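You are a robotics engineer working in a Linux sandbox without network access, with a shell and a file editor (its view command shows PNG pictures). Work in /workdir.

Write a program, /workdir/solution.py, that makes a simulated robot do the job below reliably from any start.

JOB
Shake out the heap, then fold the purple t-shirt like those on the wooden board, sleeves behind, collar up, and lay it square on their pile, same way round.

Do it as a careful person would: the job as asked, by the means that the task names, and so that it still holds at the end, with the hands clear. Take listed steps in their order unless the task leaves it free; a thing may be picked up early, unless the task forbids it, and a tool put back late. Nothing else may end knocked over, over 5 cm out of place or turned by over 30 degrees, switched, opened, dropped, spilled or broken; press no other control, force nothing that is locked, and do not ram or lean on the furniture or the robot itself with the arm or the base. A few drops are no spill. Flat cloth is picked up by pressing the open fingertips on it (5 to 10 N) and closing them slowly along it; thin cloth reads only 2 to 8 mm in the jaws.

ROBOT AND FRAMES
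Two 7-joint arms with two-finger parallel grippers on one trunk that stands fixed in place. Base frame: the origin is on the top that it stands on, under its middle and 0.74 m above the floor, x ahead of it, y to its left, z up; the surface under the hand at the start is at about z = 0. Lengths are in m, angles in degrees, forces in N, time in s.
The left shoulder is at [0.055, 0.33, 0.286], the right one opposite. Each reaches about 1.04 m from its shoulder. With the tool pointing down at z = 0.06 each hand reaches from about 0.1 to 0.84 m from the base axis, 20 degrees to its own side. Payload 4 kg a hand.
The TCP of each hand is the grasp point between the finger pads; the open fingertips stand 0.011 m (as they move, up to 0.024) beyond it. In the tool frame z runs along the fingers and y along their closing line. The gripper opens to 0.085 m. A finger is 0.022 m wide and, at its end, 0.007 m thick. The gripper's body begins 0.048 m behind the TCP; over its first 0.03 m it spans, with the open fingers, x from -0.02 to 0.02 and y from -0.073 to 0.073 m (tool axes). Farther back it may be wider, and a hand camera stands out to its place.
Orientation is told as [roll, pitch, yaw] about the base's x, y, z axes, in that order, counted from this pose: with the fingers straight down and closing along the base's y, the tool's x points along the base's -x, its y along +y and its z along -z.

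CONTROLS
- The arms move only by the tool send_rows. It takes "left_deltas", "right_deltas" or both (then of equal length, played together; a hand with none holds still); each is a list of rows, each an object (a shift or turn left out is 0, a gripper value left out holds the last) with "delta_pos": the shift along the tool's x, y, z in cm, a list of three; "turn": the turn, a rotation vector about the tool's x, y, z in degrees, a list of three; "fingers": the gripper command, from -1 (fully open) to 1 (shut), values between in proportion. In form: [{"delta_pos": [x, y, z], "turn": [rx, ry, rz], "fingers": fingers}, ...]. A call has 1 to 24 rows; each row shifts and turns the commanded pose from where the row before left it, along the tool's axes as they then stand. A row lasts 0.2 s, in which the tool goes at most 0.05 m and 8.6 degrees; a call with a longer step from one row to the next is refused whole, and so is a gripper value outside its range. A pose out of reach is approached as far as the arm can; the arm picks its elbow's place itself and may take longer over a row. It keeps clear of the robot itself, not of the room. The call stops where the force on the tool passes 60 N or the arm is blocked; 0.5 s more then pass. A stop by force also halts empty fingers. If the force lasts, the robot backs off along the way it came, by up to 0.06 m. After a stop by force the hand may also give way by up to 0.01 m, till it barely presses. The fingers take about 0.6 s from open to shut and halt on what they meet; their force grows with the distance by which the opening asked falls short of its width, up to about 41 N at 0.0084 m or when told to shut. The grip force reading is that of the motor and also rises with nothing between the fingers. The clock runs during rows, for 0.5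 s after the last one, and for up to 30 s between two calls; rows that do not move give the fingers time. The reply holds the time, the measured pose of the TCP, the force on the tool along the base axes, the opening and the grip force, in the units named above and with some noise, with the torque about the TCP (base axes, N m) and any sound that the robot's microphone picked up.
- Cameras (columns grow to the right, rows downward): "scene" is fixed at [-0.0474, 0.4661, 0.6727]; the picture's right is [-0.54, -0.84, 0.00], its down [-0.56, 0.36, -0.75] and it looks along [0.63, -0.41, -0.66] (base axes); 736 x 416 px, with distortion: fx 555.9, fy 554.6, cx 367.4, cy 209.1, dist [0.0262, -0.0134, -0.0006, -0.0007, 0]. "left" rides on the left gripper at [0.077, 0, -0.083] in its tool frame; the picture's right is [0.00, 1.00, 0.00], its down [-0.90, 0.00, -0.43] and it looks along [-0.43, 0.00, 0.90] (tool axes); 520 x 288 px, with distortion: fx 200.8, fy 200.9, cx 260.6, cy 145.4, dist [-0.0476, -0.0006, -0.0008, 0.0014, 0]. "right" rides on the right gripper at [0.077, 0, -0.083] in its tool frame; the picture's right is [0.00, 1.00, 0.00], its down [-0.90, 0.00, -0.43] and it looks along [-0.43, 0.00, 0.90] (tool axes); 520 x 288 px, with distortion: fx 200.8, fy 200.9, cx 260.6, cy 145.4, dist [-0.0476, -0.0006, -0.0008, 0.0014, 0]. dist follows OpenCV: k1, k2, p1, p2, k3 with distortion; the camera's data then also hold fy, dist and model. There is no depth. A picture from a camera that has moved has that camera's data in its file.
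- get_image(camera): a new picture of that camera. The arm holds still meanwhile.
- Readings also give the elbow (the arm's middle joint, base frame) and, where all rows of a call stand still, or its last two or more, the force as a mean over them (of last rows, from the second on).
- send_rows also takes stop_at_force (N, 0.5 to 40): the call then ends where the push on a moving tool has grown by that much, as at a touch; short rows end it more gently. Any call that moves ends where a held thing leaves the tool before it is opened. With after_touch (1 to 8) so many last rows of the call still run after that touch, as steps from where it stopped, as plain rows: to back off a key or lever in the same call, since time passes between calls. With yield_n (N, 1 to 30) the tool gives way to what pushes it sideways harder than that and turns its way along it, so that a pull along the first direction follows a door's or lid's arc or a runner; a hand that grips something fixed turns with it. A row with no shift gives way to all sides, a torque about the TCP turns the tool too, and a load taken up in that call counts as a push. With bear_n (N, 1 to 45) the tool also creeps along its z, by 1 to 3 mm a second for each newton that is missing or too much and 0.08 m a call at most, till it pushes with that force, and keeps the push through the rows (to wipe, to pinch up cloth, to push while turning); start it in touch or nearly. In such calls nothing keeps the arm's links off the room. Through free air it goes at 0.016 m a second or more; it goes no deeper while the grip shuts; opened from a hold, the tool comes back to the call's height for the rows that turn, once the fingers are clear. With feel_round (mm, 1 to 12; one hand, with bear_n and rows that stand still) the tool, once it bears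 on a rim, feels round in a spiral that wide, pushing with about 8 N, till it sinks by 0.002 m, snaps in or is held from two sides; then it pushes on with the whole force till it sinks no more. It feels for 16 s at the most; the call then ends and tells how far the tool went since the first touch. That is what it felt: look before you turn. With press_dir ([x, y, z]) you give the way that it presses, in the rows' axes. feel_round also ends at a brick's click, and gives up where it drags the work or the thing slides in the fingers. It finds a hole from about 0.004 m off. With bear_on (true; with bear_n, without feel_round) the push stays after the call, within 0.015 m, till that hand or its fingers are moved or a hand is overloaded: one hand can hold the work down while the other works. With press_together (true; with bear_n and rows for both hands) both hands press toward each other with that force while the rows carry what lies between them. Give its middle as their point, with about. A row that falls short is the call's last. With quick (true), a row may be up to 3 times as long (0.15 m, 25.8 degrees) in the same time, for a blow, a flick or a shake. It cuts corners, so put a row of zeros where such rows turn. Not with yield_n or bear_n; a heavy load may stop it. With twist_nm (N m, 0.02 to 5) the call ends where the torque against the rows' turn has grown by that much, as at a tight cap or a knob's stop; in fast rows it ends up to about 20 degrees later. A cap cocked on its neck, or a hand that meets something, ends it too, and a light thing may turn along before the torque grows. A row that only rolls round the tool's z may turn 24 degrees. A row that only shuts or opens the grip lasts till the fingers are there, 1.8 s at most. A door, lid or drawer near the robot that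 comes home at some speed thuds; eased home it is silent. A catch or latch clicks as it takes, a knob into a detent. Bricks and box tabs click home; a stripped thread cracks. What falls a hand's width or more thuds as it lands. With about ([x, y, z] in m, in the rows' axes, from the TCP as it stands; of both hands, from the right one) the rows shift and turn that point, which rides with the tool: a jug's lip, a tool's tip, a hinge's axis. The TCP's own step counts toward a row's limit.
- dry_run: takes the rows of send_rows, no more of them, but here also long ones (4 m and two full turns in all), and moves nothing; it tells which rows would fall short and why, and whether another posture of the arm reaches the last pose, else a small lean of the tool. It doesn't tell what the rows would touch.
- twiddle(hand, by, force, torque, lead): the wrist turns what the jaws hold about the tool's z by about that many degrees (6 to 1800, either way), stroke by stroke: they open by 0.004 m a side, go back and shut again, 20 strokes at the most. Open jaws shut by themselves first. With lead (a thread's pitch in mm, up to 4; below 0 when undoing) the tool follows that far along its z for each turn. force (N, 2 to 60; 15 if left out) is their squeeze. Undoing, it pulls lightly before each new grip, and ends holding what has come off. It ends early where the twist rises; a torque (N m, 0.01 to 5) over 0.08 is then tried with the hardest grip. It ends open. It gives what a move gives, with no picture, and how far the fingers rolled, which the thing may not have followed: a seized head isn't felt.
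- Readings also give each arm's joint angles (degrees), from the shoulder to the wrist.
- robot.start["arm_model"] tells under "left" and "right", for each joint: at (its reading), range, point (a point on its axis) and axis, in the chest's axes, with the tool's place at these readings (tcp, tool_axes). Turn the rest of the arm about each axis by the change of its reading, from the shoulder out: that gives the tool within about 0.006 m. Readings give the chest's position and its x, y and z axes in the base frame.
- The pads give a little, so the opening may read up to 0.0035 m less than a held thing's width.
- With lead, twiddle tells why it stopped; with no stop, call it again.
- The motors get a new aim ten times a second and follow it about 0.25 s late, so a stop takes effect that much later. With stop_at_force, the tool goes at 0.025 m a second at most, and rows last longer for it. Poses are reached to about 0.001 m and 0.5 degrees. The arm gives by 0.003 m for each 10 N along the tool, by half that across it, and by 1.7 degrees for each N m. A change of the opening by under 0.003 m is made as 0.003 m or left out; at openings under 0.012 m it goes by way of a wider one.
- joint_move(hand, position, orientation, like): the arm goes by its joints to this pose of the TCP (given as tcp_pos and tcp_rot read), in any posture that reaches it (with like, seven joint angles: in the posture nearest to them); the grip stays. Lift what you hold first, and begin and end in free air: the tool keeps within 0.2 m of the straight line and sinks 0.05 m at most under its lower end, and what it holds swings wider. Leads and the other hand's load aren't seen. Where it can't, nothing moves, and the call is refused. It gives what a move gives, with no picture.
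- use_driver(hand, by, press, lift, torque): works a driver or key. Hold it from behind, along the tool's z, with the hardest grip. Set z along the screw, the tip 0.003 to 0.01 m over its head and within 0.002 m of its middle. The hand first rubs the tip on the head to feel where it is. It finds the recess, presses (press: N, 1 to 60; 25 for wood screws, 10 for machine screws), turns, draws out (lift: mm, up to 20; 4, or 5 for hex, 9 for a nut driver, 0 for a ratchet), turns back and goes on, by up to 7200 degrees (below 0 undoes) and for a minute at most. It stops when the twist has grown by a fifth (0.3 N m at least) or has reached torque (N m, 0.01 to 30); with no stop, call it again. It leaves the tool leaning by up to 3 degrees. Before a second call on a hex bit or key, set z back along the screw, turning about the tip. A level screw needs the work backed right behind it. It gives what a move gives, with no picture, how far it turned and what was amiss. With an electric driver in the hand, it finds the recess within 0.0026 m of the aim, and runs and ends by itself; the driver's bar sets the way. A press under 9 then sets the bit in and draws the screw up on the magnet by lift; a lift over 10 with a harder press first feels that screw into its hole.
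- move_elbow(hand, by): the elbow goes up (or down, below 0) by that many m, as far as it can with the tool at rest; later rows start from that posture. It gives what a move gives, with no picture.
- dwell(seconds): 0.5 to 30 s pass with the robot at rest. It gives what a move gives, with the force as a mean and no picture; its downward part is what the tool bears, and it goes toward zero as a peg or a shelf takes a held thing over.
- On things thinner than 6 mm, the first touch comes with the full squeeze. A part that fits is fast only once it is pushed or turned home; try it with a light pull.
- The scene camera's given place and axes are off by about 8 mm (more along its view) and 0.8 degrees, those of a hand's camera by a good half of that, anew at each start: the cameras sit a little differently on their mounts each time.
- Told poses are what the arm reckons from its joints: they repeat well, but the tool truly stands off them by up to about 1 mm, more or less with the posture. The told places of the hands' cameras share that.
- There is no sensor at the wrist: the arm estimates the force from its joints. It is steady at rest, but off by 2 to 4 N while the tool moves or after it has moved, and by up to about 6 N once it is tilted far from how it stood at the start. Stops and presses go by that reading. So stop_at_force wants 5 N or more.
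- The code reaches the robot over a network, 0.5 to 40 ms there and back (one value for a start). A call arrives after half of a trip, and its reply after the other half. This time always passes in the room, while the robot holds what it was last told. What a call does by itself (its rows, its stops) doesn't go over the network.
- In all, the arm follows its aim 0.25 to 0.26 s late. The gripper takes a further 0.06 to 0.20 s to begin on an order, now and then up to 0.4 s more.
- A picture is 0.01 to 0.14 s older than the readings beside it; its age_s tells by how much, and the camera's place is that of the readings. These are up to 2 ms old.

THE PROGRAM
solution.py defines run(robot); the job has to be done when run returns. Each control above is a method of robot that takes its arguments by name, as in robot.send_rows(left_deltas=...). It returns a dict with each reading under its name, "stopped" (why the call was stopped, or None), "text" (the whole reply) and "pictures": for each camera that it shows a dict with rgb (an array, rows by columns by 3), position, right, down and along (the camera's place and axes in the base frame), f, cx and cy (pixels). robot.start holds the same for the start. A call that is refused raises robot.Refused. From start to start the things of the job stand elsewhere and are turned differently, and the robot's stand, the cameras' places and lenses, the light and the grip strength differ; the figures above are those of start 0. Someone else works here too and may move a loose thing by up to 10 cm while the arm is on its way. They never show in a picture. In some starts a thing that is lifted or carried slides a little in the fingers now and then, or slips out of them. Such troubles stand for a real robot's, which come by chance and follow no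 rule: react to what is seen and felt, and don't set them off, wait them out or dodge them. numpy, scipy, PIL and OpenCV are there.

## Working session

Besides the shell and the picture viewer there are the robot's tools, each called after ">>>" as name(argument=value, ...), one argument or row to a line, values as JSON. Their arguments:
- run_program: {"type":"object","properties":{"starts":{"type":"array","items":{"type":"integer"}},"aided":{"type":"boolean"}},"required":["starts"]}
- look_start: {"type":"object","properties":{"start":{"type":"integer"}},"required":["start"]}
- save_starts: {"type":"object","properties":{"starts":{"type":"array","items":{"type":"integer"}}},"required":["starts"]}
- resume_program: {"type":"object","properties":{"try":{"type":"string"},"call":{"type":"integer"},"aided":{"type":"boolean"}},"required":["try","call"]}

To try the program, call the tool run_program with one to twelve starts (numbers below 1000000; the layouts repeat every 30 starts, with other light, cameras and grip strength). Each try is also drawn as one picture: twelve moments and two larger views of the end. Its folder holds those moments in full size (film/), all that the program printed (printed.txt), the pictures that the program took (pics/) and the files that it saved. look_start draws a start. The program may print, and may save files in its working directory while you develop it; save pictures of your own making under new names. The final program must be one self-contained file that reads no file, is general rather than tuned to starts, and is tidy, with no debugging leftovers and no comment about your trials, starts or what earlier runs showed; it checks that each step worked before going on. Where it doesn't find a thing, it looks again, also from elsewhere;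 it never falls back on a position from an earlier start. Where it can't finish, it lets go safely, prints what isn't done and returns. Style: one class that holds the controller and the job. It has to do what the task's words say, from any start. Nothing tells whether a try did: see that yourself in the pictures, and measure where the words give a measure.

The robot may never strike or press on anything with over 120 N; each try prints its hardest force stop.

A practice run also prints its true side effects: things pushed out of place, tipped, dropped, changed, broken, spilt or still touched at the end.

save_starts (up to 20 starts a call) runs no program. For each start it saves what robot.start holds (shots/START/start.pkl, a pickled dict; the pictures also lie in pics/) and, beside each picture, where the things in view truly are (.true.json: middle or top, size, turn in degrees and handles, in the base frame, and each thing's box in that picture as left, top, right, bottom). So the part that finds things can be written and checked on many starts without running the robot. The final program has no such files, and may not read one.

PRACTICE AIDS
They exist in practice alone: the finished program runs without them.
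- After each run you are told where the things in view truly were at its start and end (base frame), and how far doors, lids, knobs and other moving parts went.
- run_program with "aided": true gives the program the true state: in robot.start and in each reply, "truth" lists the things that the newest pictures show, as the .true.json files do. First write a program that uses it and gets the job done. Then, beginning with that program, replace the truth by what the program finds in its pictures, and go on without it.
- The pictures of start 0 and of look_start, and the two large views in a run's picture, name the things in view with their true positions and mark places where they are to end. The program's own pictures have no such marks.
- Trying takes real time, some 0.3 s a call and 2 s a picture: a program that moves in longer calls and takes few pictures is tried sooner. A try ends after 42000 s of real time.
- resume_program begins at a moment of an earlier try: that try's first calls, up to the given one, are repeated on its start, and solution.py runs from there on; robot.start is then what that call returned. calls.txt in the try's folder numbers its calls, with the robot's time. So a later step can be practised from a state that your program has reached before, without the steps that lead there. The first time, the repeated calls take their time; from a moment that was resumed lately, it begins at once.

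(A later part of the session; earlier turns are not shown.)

```bash
cd /workdir && cat src/00_head.py src/10_plan.py
```

```text
"""Shake out a t-shirt, fold it and lay it on the pile, with two arms that stand in a corner.

Places are in the table's frame: the base frame turned so that x points at the right wall and y at
the left wall. Lengths are in m, angles in degrees. A hand's pose is the place of its shut fingertips
and the rotation matrix of the tool.
"""
from collections import namedtuple

import cv2
import numpy as np
from scipy import linalg, ndimage
from scipy.spatial import KDTree
from scipy.spatial.transform import Rotation

HANDS = ("left", "right")
OTHER = {"left": "right", "right": "left"}
X, Y, UP = np.eye(3)
TOOL_AT_REST = np.diag([-1.0, 1.0, -1.0])
ROW_TIME, MAX_ROWS, FULL_OPENING, TIP = 0.2, 24, 0.085, 0.024
CAMERA_PLACE = np.array([0.077, 0.0, -0.083 - TIP])
CAMERA_ALONG, CAMERA_UP = np.array([-0.43, 0.0, 0.90]), np.array([0.90, 0.0, 0.43])
# Balls (place in the tool frame, radius) that cover the fingers, the gripper and its cameras.
HAND_BALLS = np.array([
    [0, 0, -0.005, 0.018], [0, 0.04, -0.055, 0.026], [0, -0.04, -0.055, 0.026],
    [0, 0, -0.105, 0.042], [0.077, 0, -0.088, 0.024], [0.06, 0.025, -0.155, 0.026],
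    [0.06, -0.025, -0.155, 0.026], [0, 0, -0.17, 0.04], [0, 0, -0.24, 0.04]])
# Capsules (two ends, radius) that cover the robot's camera mast.
MAST = np.array([[0, 0, 0, 0, 0, 0.06, 0.05], [0.03, 0.03, 0.1, -0.06, -0.06, 0.1, 0.035],
                 [0, 0, 0.1, -0.118, -0.118, 0.73, 0.025], [-0.118, -0.118, 0.73, -0.118, -0.118, 0.865, 0.025],
                 [-0.096, -0.066, 0.85, -0.066, -0.096, 0.85, 0.045]])
SHELF_DEPTH, SHELF_HEIGHT, PINBOARD_DEPTH = 0.20, 0.865, 0.015
MARGIN, FREE_KNOTS, JOINT_SPEED = 0.03, 12, 55.0
CELL = 0.002
THINNEST, THICKEST, PILE_TOP = 0.0008, 0.02, 0.047
# The folded shirt's size, and the length of its lower part, which is folded behind.
FOLDED_LENGTH, FOLDED_WIDTH, TUCKED_LENGTH = 0.362, 0.284, 0.265
ROUNDS = 8
# For the hands that look: the camera's place, and the azimuth of the picture's top.
WHOLE_VIEW = {"left": (np.array([0.15, 0.32, 0.55]), -5), "right": (np.array([0.3, 0.08, 0.55]), 95)}
END_VIEW, HEM_VIEW = {"left": (np.array([0.14, 0.29, 0.45]), -5)}, {"left": (np.array([0.15, 0.17, 0.5]), 35)}
# The corners of the table's working space (up to the walls) and of its side with the pile.
WORK_SIDE, PILE_SIDE = ((-0.3, -0.2), (0.9, 0.9)), ((-0.45, -0.95), (0.35, -0.03))

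# Where a hand's shut fingertips are to go and how the tool is to stand, with the tolerances of the
# place, of the closing line's azimuth (spin) and slope (tilt), and of the fingers' direction (lean).
# hang is the length of the cloth below the hand; the way to a free goal is the planner's choice.
# beyond is how far an edge that both hands hold straight reaches past this one.
Goal = namedtuple("Goal", "p R shift spin tilt lean hang free beyond",
                  defaults=(0.001, 2.0, 1.0, 2.0, 0.0, False, 0.0))
# A thing seen from above: the places of its cells, its outline (anticlockwise, a point each CELL),
# which points of the outline are in plain sight, and the cells of other colours within it.
Shape = namedtuple("Shape", "cells line plain marks")
# A folded shirt: its middle, the way to its collar, its length and its width.
Packet = namedtuple("Packet", "middle up length width")


class Setback(Exception):
    """A step did not work; the job goes on from what is seen next."""


class Miss(Setback):
    """A step did not begin; nothing has changed, so it can be tried again."""


def unit(v):
    v = np.asarray(v, float)
    return v / np.maximum(np.linalg.norm(v, axis=-1, keepdims=True), 1e-12)


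def toward(azimuth, elevation=0.0):
    a, e = np.radians([azimuth, elevation])
    return np.array([np.cos(a) * np.cos(e), np.sin(a) * np.cos(e), np.sin(e)])


def azimuth(v):
    return float(np.degrees(np.arctan2(v[1], v[0])))


def at(p, z):
    """The place over p at the height z."""
    return np.array([p[0], p[1], z], float)


def turn(vector):
    """The rotation matrices of rotation vectors in degrees."""
    v = np.asarray(vector, float)
    return Rotation.from_rotvec(v.reshape(-1, 3), degrees=True).as_matrix().reshape(v.shape + (3,))


def turn_of(R):
    """The rotation vectors in degrees of rotation matrices."""
    w = np.stack([R[..., 2, 1] - R[..., 1, 2], R[..., 0, 2] - R[..., 2, 0],
                  R[..., 1, 0] - R[..., 0, 1]], -1) / 2
    cosine = (R[..., 0, 0] + R[..., 1, 1] + R[..., 2, 2] - 1) / 2
    return unit(w) * np.degrees(np.arctan2(np.linalg.norm(w, axis=-1), cosine))[..., None]


def frame(z, x):
    """The rotation with this z axis and its x axis as near to x as may be."""
    z = unit(z)
    x = unit(x - z * np.dot(x, z))
    return np.stack([x, np.cross(z, x), z], 1)


def down(camera_side, lean=0.0, lean_to=0.0):
    """The tool pointing down, its camera toward an azimuth, the fingers leant toward another."""
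    return turn(lean * toward(lean_to - 90)) @ frame(-UP, toward(camera_side))


def looking(place, target, picture_up):
    """The pose that sets a hand's camera at a place and aims it at a target."""
    place = np.asarray(place, float)
    R = frame(target - place, picture_up) @ frame(CAMERA_ALONG, CAMERA_UP).T
    return place - R @ CAMERA_PLACE, R


def tip_setback(opening):
    """How far the fingertips draw back along the tool as they open."""
    return 0.057 * (1 - np.sqrt(1 - ((opening / 2 - 0.0062) / 0.057) ** 2))


def below(values, limit):
    return np.maximum(limit - values, 0)


def crowding(gaps, comfort):
    """The fault of gaps: slight below the comfortable width, grave below the margin."""
    return below(gaps, MARGIN) / 0.007 + below(gaps, comfort) / 0.08


def project(picture, points):
    """The pixels of points; those that the camera cannot see land far outside the picture."""
    d = np.asarray(points, float) - picture["position"]
    depth = d @ picture["along"]
    x, y = (d @ picture[k] / np.maximum(depth, 1e-3) for k in ("right", "down"))
    k1, k2, p1, p2, k3 = picture["dist"]
    r2 = x * x + y * y
    gain = 1 + r2 * (k1 + r2 * (k2 + r2 * k3))
    u = picture["f"] * (x * gain + 2 * p1 * x * y + p2 * (r2 + 2 * x * x)) + picture["cx"]
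    v = picture["fy"] * (y * gain + p1 * (r2 + 2 * y * y) + 2 * p2 * x * y) + picture["cy"]
    widest = 1.6 * (picture["cx"] ** 2 + picture["cy"] ** 2) / picture["f"] ** 2
    return np.where(((depth < 0.01) | (r2 > widest))[..., None], -1e4, np.stack([u, v], -1))


def rays(picture, pixels):
    pixels = np.asarray(pixels, float)
    K = np.array([[picture["f"], 0, picture["cx"]], [0, picture["fy"], picture["cy"]], [0, 0, 1]])
    n = cv2.undistortPoints(pixels.reshape(-1, 1, 2), K, np.array(picture["dist"], float))
    n = n.reshape(pixels.shape)
    return unit(n[..., :1] * picture["right"] + n[..., 1:] * picture["down"] + picture["along"])


def on_level(picture, pixels, z):
    """Where the rays of pixels meet the level plane at the height z."""
    d = rays(picture, pixels)
    return picture["position"] + d * ((z - picture["position"][2]) / d[..., 2])[..., None]


def sample(picture, values, points):
    """Per-pixel values as seen at a 2D array of points; NaN outside the picture."""
    uv = project(picture, points).astype(np.float32)
    return cv2.remap(values.astype(np.float32), uv[..., 0], uv[..., 1], cv2.INTER_LINEAR,
                     borderValue=(np.nan,) * 4)


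def purple(picture):
    r, g, b = cv2.split(cv2.GaussianBlur(picture["rgb"].astype(np.float32), (0, 0), 0.8) + 4)
    return (b > 1.13 * g) & (b > 0.93 * r) & (r > 0.98 * g) & (b > 22)


def pink(picture):
    r, g, b = cv2.split(cv2.GaussianBlur(picture["rgb"].astype(np.float32), (0, 0), 0.8) + 4)
    return (r > 1.2 * g) & (b > 0.88 * g) & (b < 0.97 * r) & (g > 60)


def resampled(line, step):
    arc = np.r_[0, np.cumsum(np.linalg.norm(np.diff(line, axis=0), axis=1))]
    return np.stack([np.interp(np.arange(0, arc[-1], step), arc, column) for column in line.T], 1)


def subdivided(path, parts):
    """A path without its first point, each of its steps cut in parts."""
    return np.linspace(path[:-1], path[1:], parts + 1, axis=1)[:, 1:].reshape(-1, path.shape[1])


def later(tracks, count):
    """Tracks without their first knots."""
    return [{key: values[count:] for key, values in track.items()} for track in tracks]


def disc(radius):
    return cv2.getStructuringElement(cv2.MORPH_ELLIPSE, (2 * int(radius / CELL) + 1,) * 2)


def left_of(v):
    return np.cross(UP, v)


class ShirtFolder:
    """The controller of both arms and the job."""

    def __init__(self, robot):
        self.robot = robot
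        self.reading = robot.start
        self.random = np.random.default_rng(0)
        self.to_table = np.eye(3)
        self.mount_errors = {hand: self.mount_error(hand) for hand in HANDS}
        self.free = {hand: self.free_pixels(hand) for hand in HANDS}
        self.to_table, self.walls = self.find_corner()
        self.arms = {hand: self.arm_model(hand) for hand in HANDS}
        self.aim = {hand: self.pose(hand) for hand in HANDS}
        self.floor = 0.17
        self.route = None
        self.holders = set()
        self.sleeve_side = None

    # ---------------------------------------------------------------- kinematics

    def arm_model(self, hand):
        start = self.robot.start
        model = start["arm_model"][hand]
        axes = np.array(start["chest axes"]) @ self.to_table.T
        origin = self.to_table @ start["chest position"]
        axis = unit(model["axis"] @ axes)
        tool = np.array(model["tool_axes"]) @ axes
        return dict(at=np.array(model["at"]), range=np.array(model["range"]), axis=axis,
                    cross=np.array([np.cross(np.eye(3), a) for a in axis]),
                    point=model["point"] @ axes + origin, tool=frame(tool[2], tool[0]),
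                    tip=model["tcp"] @ axes + origin + TIP * tool[2])

    def forward(self, hand, q):
        """For n postures: the fingertips, the tool's axes, the joints' points and the Jacobian."""
        arm, n = self.arms[hand], len(q)
        angle = np.radians(q - arm["at"])[:, :, None, None]
        K = arm["cross"]
        turns = np.eye(3) + np.sin(angle) * K + (1 - np.cos(angle)) * (K @ K)
        R, shift = np.tile(np.eye(3), (n, 1, 1)), np.zeros((n, 3))
        points, axes = np.empty((2, n, 7, 3))
        for i in range(7):
            points[:, i], axes[:, i] = R @ arm["point"][i] + shift, R @ arm["axis"][i]
            R = R @ turns[:, i]
            shift = points[:, i] - R @ arm["point"][i]
        tip = R @ arm["tip"] + shift
        return tip, R @ arm["tool"], points, np.dstack([np.cross(axes, tip[:, None] - points), axes])

    def follow(self, hand, q, p, R, turning, steps):
        """Postures near q that come close to poses; turning weighs the rotation against the place."""
        limits = self.arms[hand]["range"]
        weight = np.repeat([1.0, turning], 3)
        for _ in range(steps):
            tip, tool, _, J = self.forward(hand, q)
            error = np.hstack([p - tip, np.radians(turn_of(R @ tool.transpose(0, 2, 1)))]) * weight
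            J = J * weight
            gram = J.transpose(0, 2, 1) @ J + 2e-4 * np.eye(6)
            dq = np.degrees(J @ np.linalg.solve(gram, error[..., None]))[..., 0]
            q = q + dq * np.minimum(1, 30 / (np.abs(dq).max(1, keepdims=True) + 1e-9))
            q = np.clip(q, limits[:, 0] + 3, limits[:, 1] - 3)
        return q

    @staticmethod
    def ball_gaps(a, b):
        """The gap from each ball (place, radius) of a to the nearest one of b, in n scenes."""
        square = ((a[..., :3] ** 2).sum(-1)[:, :, None] + (b[..., :3] ** 2).sum(-1)[:, None]
                  - 2 * a[..., :3] @ b[..., :3].transpose(0, 2, 1))
        return (np.sqrt(np.abs(square)) - b[:, None, :, 3]).min(2) - a[..., 3]

    @staticmethod
    def post_gaps(balls):
        """The gaps of balls to the camera mast between the arms."""
        start, run = MAST[:, :3], MAST[:, 3:6] - MAST[:, :3]
        offset = balls[:, :, None, :3] - start
        share = np.clip((offset * run).sum(-1) / (run * run).sum(-1), 0, 1)
        gaps = np.linalg.norm(offset - share[..., None] * run, axis=-1) - MAST[:, 6]
        return gaps.min(2) - balls[..., 3]

    def arm_terms(self, hand, q, track):
        """For n postures and their goals: weighted faults, the flaw (over 1: unfit), the balls that
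        cover the arm, and the joint motion that only swings the elbow."""
        tip, tool, points, J = self.forward(hand, q)
        shoulder, elbow, wrist = points[:, 1], points[:, 3], points[:, 5]
        centres = [shoulder * [1, 1, k] for k in (0.2, 0.45, 0.72)]
        centres += [shoulder + (elbow - shoulder) * k for k in (0, 0.2, 0.4, 0.6, 0.8)]
        centres += [elbow + J[:, 3, 3:] * k for k in (-0.02, 0.02)]
        centres += [elbow + (wrist - elbow) * k for k in (0.25, 0.5, 0.75, 1)]
        gripper = tip[:, None] + (HAND_BALLS[:, :3] - TIP * UP) @ tool.transpose(0, 2, 1)
        radii = np.r_[[0.05] * 3, 0.06, [0.05] * 6, [0.045] * 4, HAND_BALLS[:, 3]]
        balls = np.dstack([np.hstack([np.stack(centres, 1), gripper]), np.tile(radii, (len(q), 1))])
        x, y, z, r = np.moveaxis(balls[:, 4:], 2, 0)
        shelf = np.hypot(below(x, self.walls[0] - SHELF_DEPTH), below(z, SHELF_HEIGHT))
        pinboard = PINBOARD_DEPTH * np.clip(z / 0.1 - 1, 0, 1)
        gaps = np.hstack([np.minimum(shelf, self.walls[0] - x - pinboard) - r, self.walls[1] - y - r,
                          self.post_gaps(balls[:, 4:]), np.delete(z - r, 10, 1) + 0.015,
                          self.ball_gaps(balls[:, 13:], balls[:, :7]) - 0.01])
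        limits = self.arms[hand]["range"]
        ends = np.minimum(q - limits[:, 0], limits[:, 1] - q)
        swing = np.stack([(-1) ** i * np.linalg.det(np.delete(J, i, 1)) for i in range(7)], 1)
        sines, cosines = np.sin(np.radians(q)), np.cos(np.radians(q))
        faults = np.hstack([
            (tip - track["p"]) * track["p_weight"],
            ((tool - track["R"])[:, :, 1:] * track["R_weight"]).reshape(-1, 6),
            crowding(gaps, 0.07), below(ends, 16) / 3 + below(ends, 40) / 25,
            q[:, [2, 4]] / 75, below(q[:, 5:6], 25) / 30,
            below(z - r, track["floor"] - 0.04) / 0.01,
            below(-tool[:, 2, 2:], -0.1) * (track["hang"] > 0) / 0.08,
            below(np.hypot(sines[:, [1, 5, 1]], np.c_[cosines[:, [2, 4]], sines[:, 5]]), 0.65) / 0.06,
            below(q[:, 3:4], 38) / 4])
        flaw = np.maximum(np.abs(faults[:, :9]).max(1) / 3.5,
                          below(np.minimum(gaps.min(1), ends.min(1) / 500), MARGIN) / (MARGIN - 0.006))
        return faults, flaw, balls, unit(swing)

    def pair_terms(self, left, right, tracks):
        """Weighted faults of the arms' balls against each other and the cloth, and the flaw."""
        gaps = self.ball_gaps(left[:, 4:], right[:, 4:])
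        columns = np.hstack([self.ball_gaps(left[:, 8:], right[:, :4]),
                             self.ball_gaps(right[:, 8:], left[:, :4])])
        gaps = np.hstack([gaps, columns])
        hangs, beyond = ([track[key] for track in tracks] for key in ("hang", "beyond"))
        a = np.where(hangs[0] > 0, left[:, 14, :3], right[:, 14, :3])
        b = np.where(hangs[1] > 0, right[:, 14, :3], a)
        edge, hang = unit(b - a), np.maximum(*hangs)
        a, b = a - edge * beyond[0], b + edge * beyond[1]
        cloth = np.stack([a + (b - a) * across - UP * (0.1 + below(0.1, hang) * depth)
                          for across in (0, 0.25, 0.5, 0.75, 1) for depth in (0.05, 0.35, 0.7, 1)], 1)
        cloth = np.dstack([cloth[..., :2], np.maximum(cloth[..., 2], 0), cloth[..., 0] * 0 + 0.04])
        brush = np.minimum(self.ball_gaps(cloth, np.hstack([left[:, :14], right[:, :14]])),
                           self.post_gaps(cloth))
        stretch = (np.linalg.norm(left[:, 14, :3] - right[:, 14, :3], axis=1, keepdims=True)
                   - np.linalg.norm(tracks[0]["p"] - tracks[1]["p"], axis=1, keepdims=True))
        square = np.stack([UP / 0.05 + 0 * edge] + [unit(arm[:, i, :3] - arm[:, j, :3]) / 0.2
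                          for arm in (left, right) for i, j in ((15, 16), (14, 17))], 1)
        faults = np.hstack([crowding(gaps - 0.01, 0.11), below(brush, 0.02) * (hang > 0) / 0.015,
                            np.maximum(stretch / 0.002, -stretch / 0.015) * (np.minimum(*hangs) > 0),
                            (square @ edge[..., None])[..., 0] * (beyond[0] > 0)])
        return faults, below(gaps.min(1), MARGIN) / (MARGIN - 0.006)

    # ---------------------------------------------------------------- planning

    def tracks(self, stages):
        """Each hand's goals spread over knots, and the number of knots in each stage.

        A hand without a goal in a stage goes where it must to make room for the other; a hand that
        holds cloth takes the nearer of the two rolls that give its goal's closing line.
        """
        lasts = {hand: Goal(*self.aim[hand], None) for hand in HANDS}
        knots, counts = {hand: [] for hand in HANDS}, []
        for stage in stages:
            count = max(FREE_KNOTS if goal.free else int(np.linalg.norm(goal.p - lasts[h].p) / 0.045) + 1
                        for h, goal in stage.items())
            counts.append(count)
            for hand in HANDS:
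                last, goal = lasts[hand], stage.get(hand)
                if goal is None:
                    goal = last._replace(shift=1e3, spin=1e6, tilt=1e6, lean=1e6, hang=0.0, free=True, beyond=0.0)
                if goal.hang and goal.R[:, 0] @ last.R[:, 0] < 0:
                    goal = goal._replace(R=goal.R * [-1, -1, 1])
                before = goal if last.shift is None or goal.free else last
                ends = [np.r_[np.ones(3) * g.shift, np.radians([g.spin, g.spin, g.tilt] + [g.lean] * 3)]
                        for g in (before, goal)]
                rotation = Rotation.from_matrix(goal.R @ last.R.T).as_rotvec(degrees=True)
                for share in np.arange(1, count + 1) / count:
                    between = goal.free and (share < 1 or hand not in stage)
                    weight = (not between) / (ends[0] + (ends[1] - ends[0]) * share)
                    height = self.aim[hand][0][2] + 0.04 * len(knots[hand])
                    knots[hand].append(dict(
                        p=last.p + (goal.p - last.p) * share, R=turn(rotation * share) @ last.R,
                        p_weight=weight[:3], R_weight=weight[3:].reshape(2, 3).T, hang=[goal.hang],
                        beyond=[goal.beyond],
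                        floor=[min(self.floor, height) * between], free=[goal.free],
                        slack=[min(goal.spin, goal.lean, goal.tilt), goal.spin, goal.lean]))
                lasts[hand] = goal
        return [{key: np.array([knot[key] for knot in knots[hand]]) for key in knots[hand][0]}
                for hand in HANDS], counts

    def guesses(self, hand, track, counts, may_flip, n=48):
        """n rough joint paths along a track, and for each whether the tool is rolled half a turn."""
        rnd, q = self.random, np.tile(self.joints(hand), (n, 1))
        flip = np.where(may_flip & (rnd.random(n) < 0.5), -1, 1)
        roll = np.stack([flip, flip, np.ones(n)], 1)[:, None]
        noise = rnd.normal(0, 1, (n, 3)) * rnd.random((n, 1))
        path = []
        for end, count in zip(np.cumsum(counts), counts):
            tilt, spin, lean = np.minimum(track["slack"][end - 1], 50)
            offset = turn(noise * [(tilt + lean) / 2, (tilt + lean) / 2, spin])
            if not track["p_weight"][end - 1].any():
                path += [q] * count
            elif track["free"][end - 1, 0]:
                seeds = q + rnd.normal(0, 1, (n, 7)) * rnd.uniform(0, 70, (n, 1))
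                goal = self.follow(hand, seeds, track["p"][end - 1],
                                   offset @ track["R"][end - 1] * roll, 0.3, 16)
                bow = rnd.normal(0, 1, (n, 7)) * rnd.uniform(0, 20, (n, 1))
                path += [q + (goal - q) * s + bow * np.sin(np.pi * s)
                         for s in np.arange(1, count + 1) / count]
            else:
                for k in range(end - count, end):
                    q = self.follow(hand, q, track["p"][k], offset @ track["R"][k] * roll,
                                    0.3 / (1 + tilt / 8), 2)
                    path.append(q)
            q = path[-1]
        return np.stack(path, 1), roll

    def path_terms(self, Q, tracks):
        """For n paths (n, knots, 14): the faults and flaws at each knot, and the elbows' swings."""
        n, count = Q.shape[:2]
        tracks = [{k: np.concatenate([v] * n) for k, v in track.items()} for track in tracks]
        q = Q.reshape(-1, 2, 7)
        faults, flaws, balls, swings = zip(*[self.arm_terms(hand, q[:, i], tracks[i])
                                             for i, hand in enumerate(HANDS)])
        pair, flaw = self.pair_terms(*balls, tracks)
        return (np.hstack([*faults, pair]).reshape(n, count, -1),
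                np.max([*flaws, flaw], 0).reshape(n, count), np.stack(swings, 1).reshape(n, count, 2, 7))

    def refine(self, Q, tracks, slip=12.0):
        """Bend a path till it meets its goals, keeps clear, and needs no swing of the elbows.

        Rows only steer the tool, and the arm follows them with the least joint motion; so only a
        path without such swings is the one that the arm takes. Gives the path, its cost and flaw.
        """
        count, now = len(Q), np.hstack([self.joints(hand) for hand in HANDS])
        steps = np.eye(count) - np.eye(count, k=-1)
        smooth = steps.T @ steps / 14 ** 2 + np.diff(steps, axis=0).T @ np.diff(steps, axis=0) / 12 ** 2
        smooth = np.kron(smooth, np.diag(np.tile([1, 1, 1, 1, 0.8, 0.8, 0.5], 2)))
        nudges = np.vstack([np.zeros(14), 0.02 * np.eye(14)])[:, None]
        knot, arm = np.arange(count)[:, None], np.arange(2)

        def measure(Q, faults, swings, slip):
            step = (steps @ (Q - now)).reshape(count, 2, 7)
            mean = (swings + np.vstack([swings[:1], swings[:-1]])) / 2
            drift, offset = (mean * step).sum(2), (Q - now).ravel()
            cost = (faults ** 2).sum() + (drift ** 2).sum() / slip ** 2 + offset @ smooth @ offset
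            return cost, step, mean, drift

        for _ in range(40):
            slip = max(0.2, slip * 0.7)
            faults, _, swings = self.path_terms(Q + nudges, tracks)
            cost, step, mean, drift = measure(Q, faults[0], swings[0], slip)
            J = (faults[1:] - faults[0]).transpose(1, 0, 2) / 0.02
            bend = (swings[1:] - swings[0]) / 0.02
            D = np.zeros((count, 2, count, 2, 7))
            for lag, sign in ((1, -1), (0, 1)):
                there = np.maximum(knot[:, 0] - lag, 0)
                part = np.einsum("ajkai,kai->kaj", bend.reshape(2, 7, count, 2, 7)[:, :, there], step)
                D[knot, arm, there[:, None], arm] += part / 2 + sign * mean * (knot >= lag)[..., None]
            D = D.reshape(2 * count, -1) / slip
            H = smooth + D.T @ D + linalg.block_diag(*(J @ J.transpose(0, 2, 1)))
            g = (smooth @ (Q - now).ravel() + D.T @ drift.ravel() / slip
                 + (J @ faults[0][..., None]).ravel())
            bands = np.array([np.pad(np.diagonal(H, -k), (0, k)) for k in range(min(42, len(H)))])
            trials = []
            for damping in (0.002, 0.02, 0.2, 2, 20):
                damped = np.vstack([bands[0] + damping, bands[1:]])
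                trials.append(Q - linalg.solveh_banded(damped, g, lower=True).reshape(Q.shape))
            faults, flaws, swings = self.path_terms(np.array(trials), tracks)
            results = [measure(t, f, s, slip) for t, f, s in zip(trials, faults, swings)]
            best = int(np.argmin([result[0] for result in results]))
            Q, gain = trials[best], 1 - results[best][0] / cost
            if slip == 0.2 and gain < 0.012:
                break
        return Q, results[best][0], self.rehearse(Q, tracks)

    def rehearse(self, Q, tracks):
        """The worst flaw on the paths that the arms take if their tools follow Q."""
        taken = []
        for hand, path in zip(HANDS, np.hsplit(Q, 2)):
            q = self.joints(hand)[None]
            poses = self.forward(hand, subdivided(np.vstack([q, path]), 3))
            taken.append([q := self.follow(hand, q, p, R, 0.3, 2) for p, R in zip(*poses[:2])])
        taken = np.dstack(taken)[:, 0]
        tracks = [{key: np.repeat(values, 3, 0) for key, values in track.items()} for track in tracks]
        for track in tracks:
            for key in ("p_weight", "R_weight"):
                track[key][np.arange(len(taken)) % 3 < 2] = 0
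        return max(self.path_terms(taken[None], tracks)[1][0, 2:].max(), np.abs(taken[2::3] - Q).max() / 12)

    def plan(self, stages, flips=(), attempts=6):
        """Set the route: a joint path of both arms through stages (goals for one hand or both).

        The hands among flips may stand rolled by half a turn against their goals.
        """
        tracks, counts = self.tracks(stages)
        choices = []
        for hand, track in zip(HANDS, tracks):
            Q, roll = self.guesses(hand, track, counts, hand in flips)
            many = {k: np.concatenate([v] * len(Q)) for k, v in track.items()}
            many["R"] = (track["R"] * roll[:, None]).reshape(-1, 3, 3)
            faults, _, balls, _ = self.arm_terms(hand, Q.reshape(-1, 7), many)
            faults, balls = faults.reshape(len(Q), -1), balls.reshape(len(Q), len(Q[0]), -1, 4)
            moves = np.diff(Q, axis=1, prepend=np.tile(self.joints(hand), (len(Q), 1, 1)))
            cost = 4 * np.log1p(faults ** 2 / 4).sum(1) + (moves ** 2).sum((1, 2)) / 14 ** 2
            choices.append([(cost[i], Q[i], {**track, "R": track["R"] * roll[i]}, balls[i])
                            for i in np.argsort(cost)[:attempts]])
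        pairs = [(a, b) for a in choices[0] for b in choices[1]]
        costs = [a[0] + b[0] + 4 * np.log1p(self.pair_terms(a[3], b[3], tracks)[0] ** 2 / 4).sum()
                 for a, b in pairs]
        costs, results = np.reshape(costs, (attempts, attempts)), []
        while len(results) < attempts:
            i, j = np.unravel_index(costs.argmin(), costs.shape)
            a, b = choices[0][i], choices[1][j]
            Q, cost, flaw = self.refine(np.hstack([a[1], b[1]]), [a[2], b[2]])
            results.append((max(flaw, 0.6), cost, Q, [a[2], b[2]]))
            costs[i] *= 2
            costs[:, j] *= 2
            flaw, cost, Q, tracks = min(results, key=lambda result: result[:2])
            if flaw < 0.6 + 0.08 * len(results):
                break
        if flaw > 1:
            raise Miss("there is no room for a move")
        self.route = Q, tracks, counts
```

```bash
cd /workdir && cat src/20_move.py src/30_see.py
```

```text
    # ---------------------------------------------------------------- motion

    def joints(self, hand):
        return np.array(self.reading[hand + "_joint angles"], float)

    def pose(self, hand):
        R = Rotation.from_euler("xyz", self.reading[hand + "_tcp_rot"], degrees=True).as_matrix()
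        R = self.to_table @ R @ TOOL_AT_REST
        return self.to_table @ self.reading[hand + "_tcp_pos"] + TIP * R[:, 2], R

    def holds(self, hand, least=THINNEST):
        return least < self.reading[hand + "_grip_width"] < THICKEST

    def send(self, rows, openings=None, **options):
        """Send one pose a row for each hand, with openings (one, or one a row). True if all ran."""
        for first in range(0, len(next(iter(rows.values()))), MAX_ROWS):
            deltas = {}
            for hand, poses in rows.items():
                deltas[hand + "_deltas"] = chunk = []
                for i, (p, R) in list(enumerate(poses))[first:first + MAX_ROWS]:
                    p0, R0 = self.aim[hand]
                    shift = p - p0 - TIP * (R - R0)[:, 2]
                    chunk.append({"delta_pos": (100 * R0.T @ shift).tolist(),
                                  "turn": turn_of(R0.T @ R).tolist()})
                    if openings and hand in openings:
                        opening = np.broadcast_to(openings[hand], len(poses))[i]
                        chunk[-1]["fingers"] = float(np.clip(1 - 2 * opening / FULL_OPENING, -1, 1))
                    self.aim[hand] = p, R
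            self.reading = self.robot.send_rows(**deltas, **options)
            cut = bool(self.reading["stopped"]) or "out of reach" in self.reading["text"]
            if cut or "bear_n" in options:
                self.aim.update({hand: self.pose(hand) for hand in rows})
            if cut:
                return False
        return True

    def check(self, all_ran):
        if not all_ran:
            raise Setback("a move was cut short: %s" % (self.reading["stopped"] or "out of reach"))
        if not all(self.holds(hand) for hand in self.holders):
            raise Setback("the shirt has slipped")

    def move(self, poses, speed=0.22, spin=40.0, ease=0.0, least=0.0, openings=None):
        """Take hands through poses in step; ease is the time to get up to speed, least each leg's."""
        knots = {h: [self.aim[h]] + list(path) for h, path in poses.items()}
        legs = {h: [(b[0] - a[0], turn_of(b[1] @ a[1].T)) for a, b in zip(path, path[1:])]
                for h, path in knots.items()}
        lasts = np.max([[max(np.linalg.norm(d) / speed, np.linalg.norm(w) / spin, 1e-4)
                         for d, w in path] for path in legs.values()], 0)
        lasts = np.maximum(lasts, least)
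        times = np.r_[0, np.cumsum(lasts)]
        pace = np.convolve(np.ones(int(np.ceil(times[-1] / ROW_TIME))),
                           np.ones(1 + int(round(ease / ROW_TIME))))
        rows = {h: [] for h in poses}
        for time in np.cumsum(pace) / pace.sum() * times[-1]:
            k = min(np.searchsorted(times, time) - 1, len(lasts) - 1)
            share = (time - times[k]) / lasts[k]
            for h in poses:
                (p, R), (d, w) = knots[h][k], legs[h][k]
                rows[h].append((p + d * share, turn(w * share) @ R))
        self.check(self.send(rows, openings, **({"quick": True} if speed > 0.225 or spin > 42 else {})))

    def play(self, stages=None, speed=0.35, spin=80.0, ease=0.2, openings=None):
        """Run the next stages of the route (or all), mending it where the arms have strayed."""
        Q, tracks, counts = self.route
        left = sum(counts[:stages])
        while left:
            now = np.hstack([self.joints(hand) for hand in HANDS])
            if self.rehearse(Q, tracks) > 0.9:
                Q, _, flaw = self.refine(Q, tracks, 3.0)
                if flaw > 1.15:
                    raise (Setback if self.holders else Miss)("the arms have strayed from their way")
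            dense = np.vstack([now, subdivided(np.vstack([now, Q[:left]]), 2)])
            poses = {hand: self.forward(hand, q)[:2] for hand, q in zip(HANDS, np.hsplit(dense, 2))}
            lasts = [np.abs(np.diff(dense, axis=0)).max(1) / JOINT_SPEED]
            for P, R in poses.values():
                lasts += [np.linalg.norm(np.diff(P, axis=0), axis=1) / speed,
                          np.linalg.norm(turn_of(R[1:] @ R[:-1].transpose(0, 2, 1)), axis=1) / spin]
            lasts = np.max(lasts, 0)
            calls = np.ceil(lasts.sum() / (MAX_ROWS * ROW_TIME - ease - 0.7))
            count = np.abs(lasts.cumsum()[1::2] - lasts.sum() / calls).argmin() + 1
            self.move({hand: list(zip(P, R))[1:2 * count + 1] for hand, (P, R) in poses.items()},
                      speed, spin, ease, lasts[:2 * count], openings)
            Q, tracks, left = Q[count:], later(tracks, count), left - count
        self.route = Q, tracks, counts[stages:]

    def shake(self, times):
        """Run the next stage of the route quickly to and fro, and at last to its end."""
        Q, tracks, (count, *counts) = self.route
        now = np.hstack([self.joints(hand) for hand in HANDS])
        path = now + (Q[count - 1] - now) * np.array([0.5, 1, 0.5, 0] * times + [0.4, 0.8, 1])[:, None]
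        self.check(self.send({hand: list(zip(*self.forward(hand, q)[:2]))
                              for hand, q in zip(HANDS, np.hsplit(path, 2))}, quick=True))
        self.route = Q[count:], later(tracks, count), counts

    def go(self, *stages, flips=(), **options):
        self.plan(stages, flips)
        self.play(**options)

    def keep(self, hand):
        """The goal of a hand that holds cloth about where it is."""
        return Goal(*self.aim[hand], 0.02, 30, 30, 30, self.aim[hand][0][2])

    def pinch(self, places, opening):
        """Press the open fingertips of hands down on places, and shut them slowly along the cloth."""
        widths = opening * np.array([1, 1, 1, 1, 1, 0.75, 0.5, 0.25, 0, 0, 0])
        rises = np.r_[0.018, 0.01, np.zeros(9)]
        poses = {}
        for hand, place in places.items():
            R = self.aim[hand][1]
            R = frame(np.cross(R[:, 0], at(R[:, 1], 0)), np.cross(at(R[:, 1], 0), R[:, 2]))
            lowest = place + (0.001 + 0.009 * abs(R[2, 0])) * UP
            poses[hand] = [(lowest + rise * UP + R[:, 2] * tip_setback(w), R @ turn(0.7 * (i % 2) * UP))
                           for i, (rise, w) in enumerate(zip(rises, np.r_[opening, widths[:-1]]))]
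        self.send(poses, {hand: widths for hand in places})

    def let_go(self, hands, opening=0.03):
        self.holders -= set(hands)
        self.send({hand: [(self.aim[hand][0] + 2e-4 * (i % 2) * UP, self.aim[hand][1]) for i in range(3)]
                   for hand in hands}, {hand: opening for hand in hands})

    def draw_back(self, hands, way=0 * UP):
        """Let go, slide the fingers out from under the cloth and lift them."""
        self.let_go(hands, 0.025)
        self.move({hand: [(self.aim[hand][0] + way + rise * UP, self.aim[hand][1]) for rise in (0.005, 0.07)]
                   for hand in hands}, 0.15)

    # ---------------------------------------------------------------- vision

    def mount_error(self, hand):
        """How far a hand's camera sits off its told place, from where it sees the open fingers."""
        picture, (tip, R) = self.robot.start["pictures"][hand], self.pose(hand)
        shade = np.log(cv2.GaussianBlur(picture["rgb"].max(2).astype(np.float32), (0, 0), 1) + 10)

        def rim(grown):
            half, end = 0.011 + grown, -0.013 + grown
            points = [(x, 0.0436, z) for x in (-half, half) for z in np.linspace(-0.046, -0.017, 8)]
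            points += [(x, 0.0436, end) for x in np.linspace(-0.006, 0.006, 8)]
            points += [(0.011, y, end) for y in np.linspace(0.0445, 0.049, 4)]
            return tip + np.vstack([points, np.multiply(points, [1, -1, 1])]) @ R.T

        axes, error = np.array([picture[k] for k in ("right", "down", "along")]), np.zeros(3)
        for step, n in ((0.002, 9), (0.0004, 5)):
            trials = error + step * np.mgrid[-n:n + 1, -n:n + 1, -n:n + 1].reshape(3, -1).T
            outside, inside = (sample(picture, shade, rim(grown) - (trials @ axes)[:, None])
                               for grown in (0.0012, -0.0012))
            error = trials[np.nansum(np.clip(outside - inside, -0.3, 0.3), 1).argmax()]
        return error

    def free_pixels(self, hand):
        """The pixels of a hand's camera that the open fingers do not cover."""
        picture, (tip, R) = self.picture(hand, self.robot.start), self.pose(hand)
        ways = rays(picture, np.dstack(np.indices(picture["rgb"].shape[:2])[::-1])) @ R
        origin, free = (picture["position"] - tip) @ R, True
        for x in np.linspace(-0.012, 0.02, 9):
            _, y, z = np.moveaxis(origin + ways * (x - origin[0]) / np.minimum(ways[..., :1], -1e-3), 2, 0)
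            finger = (z < -0.011 - 5 * below(0.012, x)) & (abs(y) > 0.041) & (abs(y) < 0.049 - 0.3 * z)
            free &= ~finger & (z > -0.07)
        return free

    def picture(self, hand, reply=None):
        """A picture of a hand's camera, with the camera's true place and its axes in the table's frame."""
        picture = (reply or self.robot.get_image(camera=hand))["pictures"][hand]
        axes = {k: self.to_table @ picture[k] for k in ("right", "down", "along")}
        position = self.to_table @ picture["position"] + self.mount_errors[hand] @ list(axes.values())
        return {**picture, **axes, "position": position, "hand": hand}

    def find_corner(self):
        """The table's frame and the walls, from where the wood's colour ends in two lines."""
        pictures = [self.picture(hand, self.robot.start) for hand in HANDS]
        warmth = []
        for picture in pictures:
            rgb = cv2.GaussianBlur(picture["rgb"].astype(np.float32), (0, 0), 1) + 2
            hidden = ndimage.binary_dilation(purple(picture) | (rgb.max(2) < 55), iterations=4)
            warmth.append(np.where(hidden, np.nan, np.log(rgb[..., 0] / rgb[..., 2])))
        across, along = np.arange(0.25, 0.9, 0.002), np.arange(-0.35, 0.9, 0.006)
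        found = []
        for angle in np.arange(33.0, 58.0):
            axes, edges = turn(angle * UP), []
            for normal, side in (axes[:2], axes[1::-1]):
                points = across[:, None, None] * normal + along[:, None] * side
                maps = [sample(p, w, points) for p, w in zip(pictures, warmth)]
                drop = sum(np.clip(np.nan_to_num(m[:-6] - m[6:]), -0.15, 0.15).sum(1) for m in maps)
                edges.append((drop.max(), across[3 + drop.argmax()]))
            found.append((edges[0][0] + edges[1][0], angle, edges[0][1], edges[1][1]))
        _, angle, *walls = max(found)
        return turn(angle * UP), np.array(walls)

    def shape(self, pictures, colour=purple, z=0.003, area=WORK_SIDE):
        """The largest patch of a colour, seen as lying at a height within an area, or None.
        Where pictures overlap, the nearer camera counts."""
        low, high = area[0], np.minimum(area[1], self.walls)
        x, y = np.meshgrid(np.arange(low[0], high[0], CELL), np.arange(low[1], high[1], CELL))
        places = np.dstack([x, y, np.full_like(x, z)])
        votes, voters = np.moveaxis(sum(
            np.nan_to_num(sample(p, np.dstack([colour(p) & self.free[p["hand"]], self.free[p["hand"]]]), places))
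            / np.linalg.norm(places - p["position"], axis=2, keepdims=True) ** 8 for p in pictures), 2, 0)
        coloured = ndimage.gaussian_filter(votes / (voters + 1e-6), 1) > 0.5
        labels, count = ndimage.label(cv2.morphologyEx(coloured.astype(np.uint8), cv2.MORPH_CLOSE, disc(0.008)))
        sizes = np.bincount(labels.ravel())[1:]
        if count == 0 or sizes.max() * CELL ** 2 < 0.002:
            return None
        mask = ndimage.binary_fill_holes(labels == sizes.argmax() + 1)
        cells = max(cv2.findContours(mask.astype(np.uint8), cv2.RETR_EXTERNAL, cv2.CHAIN_APPROX_NONE)[0],
                    key=len)[::-1, 0]
        line = ndimage.gaussian_filter1d(places[cells[:, 1], cells[:, 0]], 1.5, axis=0, mode="wrap")
        line = resampled(np.vstack([line, line[:1]]), CELL)
        hidden = ndimage.binary_dilation(voters == 0, iterations=3, border_value=1)
        i, j = np.round((line[:, :2] - low) / CELL).astype(int).T
        other = ndimage.binary_erosion(mask, iterations=10) & ~coloured & ~hidden
        return Shape(places[mask], line, ~hidden[j, i], places[other])

    def seen_close(self, hand, place, shape):
        """A place on the shirt, set right by what the hand sees of the outline from just above it."""
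        close = self.shape([self.picture(hand)], z=shape.line[0, 2], area=(place[:2] - 0.15, place[:2] + 0.15))
        near = close and close.line[close.plain & (np.linalg.norm(close.line - place, axis=1) < 0.07)]
        if close and len(near) > 15:
            shifts = 0.0015 * np.mgrid[-13:14, -13:14, 0:1].reshape(3, -1).T
            gaps = np.minimum(KDTree(shape.line).query(near - shifts[:, None])[0], 0.01).mean(1)
            best = (gaps + 0.04 * np.linalg.norm(shifts, axis=1)).argmin()
            if gaps[best] < 0.007:
                return place + shifts[best]
        raise Miss("the shirt is not where it was seen")

    @staticmethod
    def bends(shape, reach):
        """At each point of an outline: how far it turns within reach, and the way out of the shape."""
        n = int(reach / CELL)
        before = unit(shape.line - np.roll(shape.line, n, 0))
        after = unit(np.roll(shape.line, -n, 0) - shape.line)
        angle = np.degrees(np.arctan2(np.cross(before, after)[:, 2], (before * after).sum(1)))
        return angle, -left_of(unit(before + after))

    def find_hem(self, shape):
        """The square corners, each with its way out, of a near straight edge as long as the hem."""
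        angle, outward = self.bends(shape, 0.03)
        peaks = ndimage.maximum_filter1d(angle, 31, mode="wrap") == angle
        corners = np.flatnonzero(peaks & (angle > 55) & shape.plain)
        for a, b in zip(corners, np.roll(corners, -1)):
            edge = np.roll(shape.line, -a, 0)[:(b - a) % len(angle) + 1]
            along = unit(edge[-1] - edge[0])
            if (0.39 < np.linalg.norm(edge[-1] - edge[0]) < 0.5 and max(angle[[a, b]]) < 120
                    and np.abs((edge - edge[0]) @ left_of(along)).max() < 0.025
                    and along @ toward(-45) > 0.5):
                return [(shape.line[i], outward[i]) for i in (a, b)]
        return None

    @staticmethod
    def find_end(shape, middle, inward, depth=0.04):
        """The straight end of a shape near middle: its own middle, the way in, and its width."""
        def edge(p, way):
            spokes = shape.line - p
            near = np.abs(spokes @ left_of(way)) < 0.015
            if not near.any():
                raise Setback("the shirt does not lie as it was laid")
            return p + way * (spokes[near] @ way).max()

        a, b = (edge(middle + side * 0.15 * left_of(inward), -inward) for side in (1, -1))
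        inward = -left_of(unit(a - b))
        a, b = (edge((a + b) / 2 + depth * inward, side * left_of(inward)) for side in (1, -1))
        return at((a + b) / 2 - depth * inward, 0), inward, np.linalg.norm(a - b)

    @staticmethod
    def find_print(shape, up):
        """The middle of the print across the shirt's chest and its way up (near to up), or None."""
        if len(shape.marks) * CELL ** 2 < 0.003:
            return None
        across = np.linalg.eigh(np.cov(shape.marks.T))[1][:, -1]
        return shape.marks.mean(0), left_of(across) * np.sign(left_of(across) @ up)

    def find_tip(self, shape, way=None):
        """The end that sticks out most (or farthest one way), and its way out."""
        angle, outward = self.bends(shape, 0.05)
        spokes = shape.line - shape.cells.mean(0)
        score = angle / 4000 + (np.linalg.norm(spokes, axis=1) if way is None else spokes @ way)
        i = np.where(shape.plain & (shape.line[:, :2] < self.walls - 0.05).all(1), score, -9).argmax()
        return shape.line[i], outward[i]

    @staticmethod
    def measure_packet(shape):
        """The rectangle round a folded shirt; the collar is at the end whose corners are cut off."""
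        line = shape.line
        axes = [toward(a) for a in np.arange(0, 180, 0.25)]
        up = min(axes, key=lambda u: np.ptp(line @ u) * np.ptp(line @ left_of(u)) * (1 + 0.01 * np.ptp(line @ left_of(u))))
        along, across = line @ up, line @ left_of(up)
        middle = up * (along.max() + along.min()) / 2 + left_of(up) * (across.max() + across.min()) / 2
        if (shape.cells.mean(0) - middle - 0.002 * X) @ up > 0:
            up = -up
        return Packet(at(middle, line[0, 2]), up, np.ptp(along), np.ptp(across))
```

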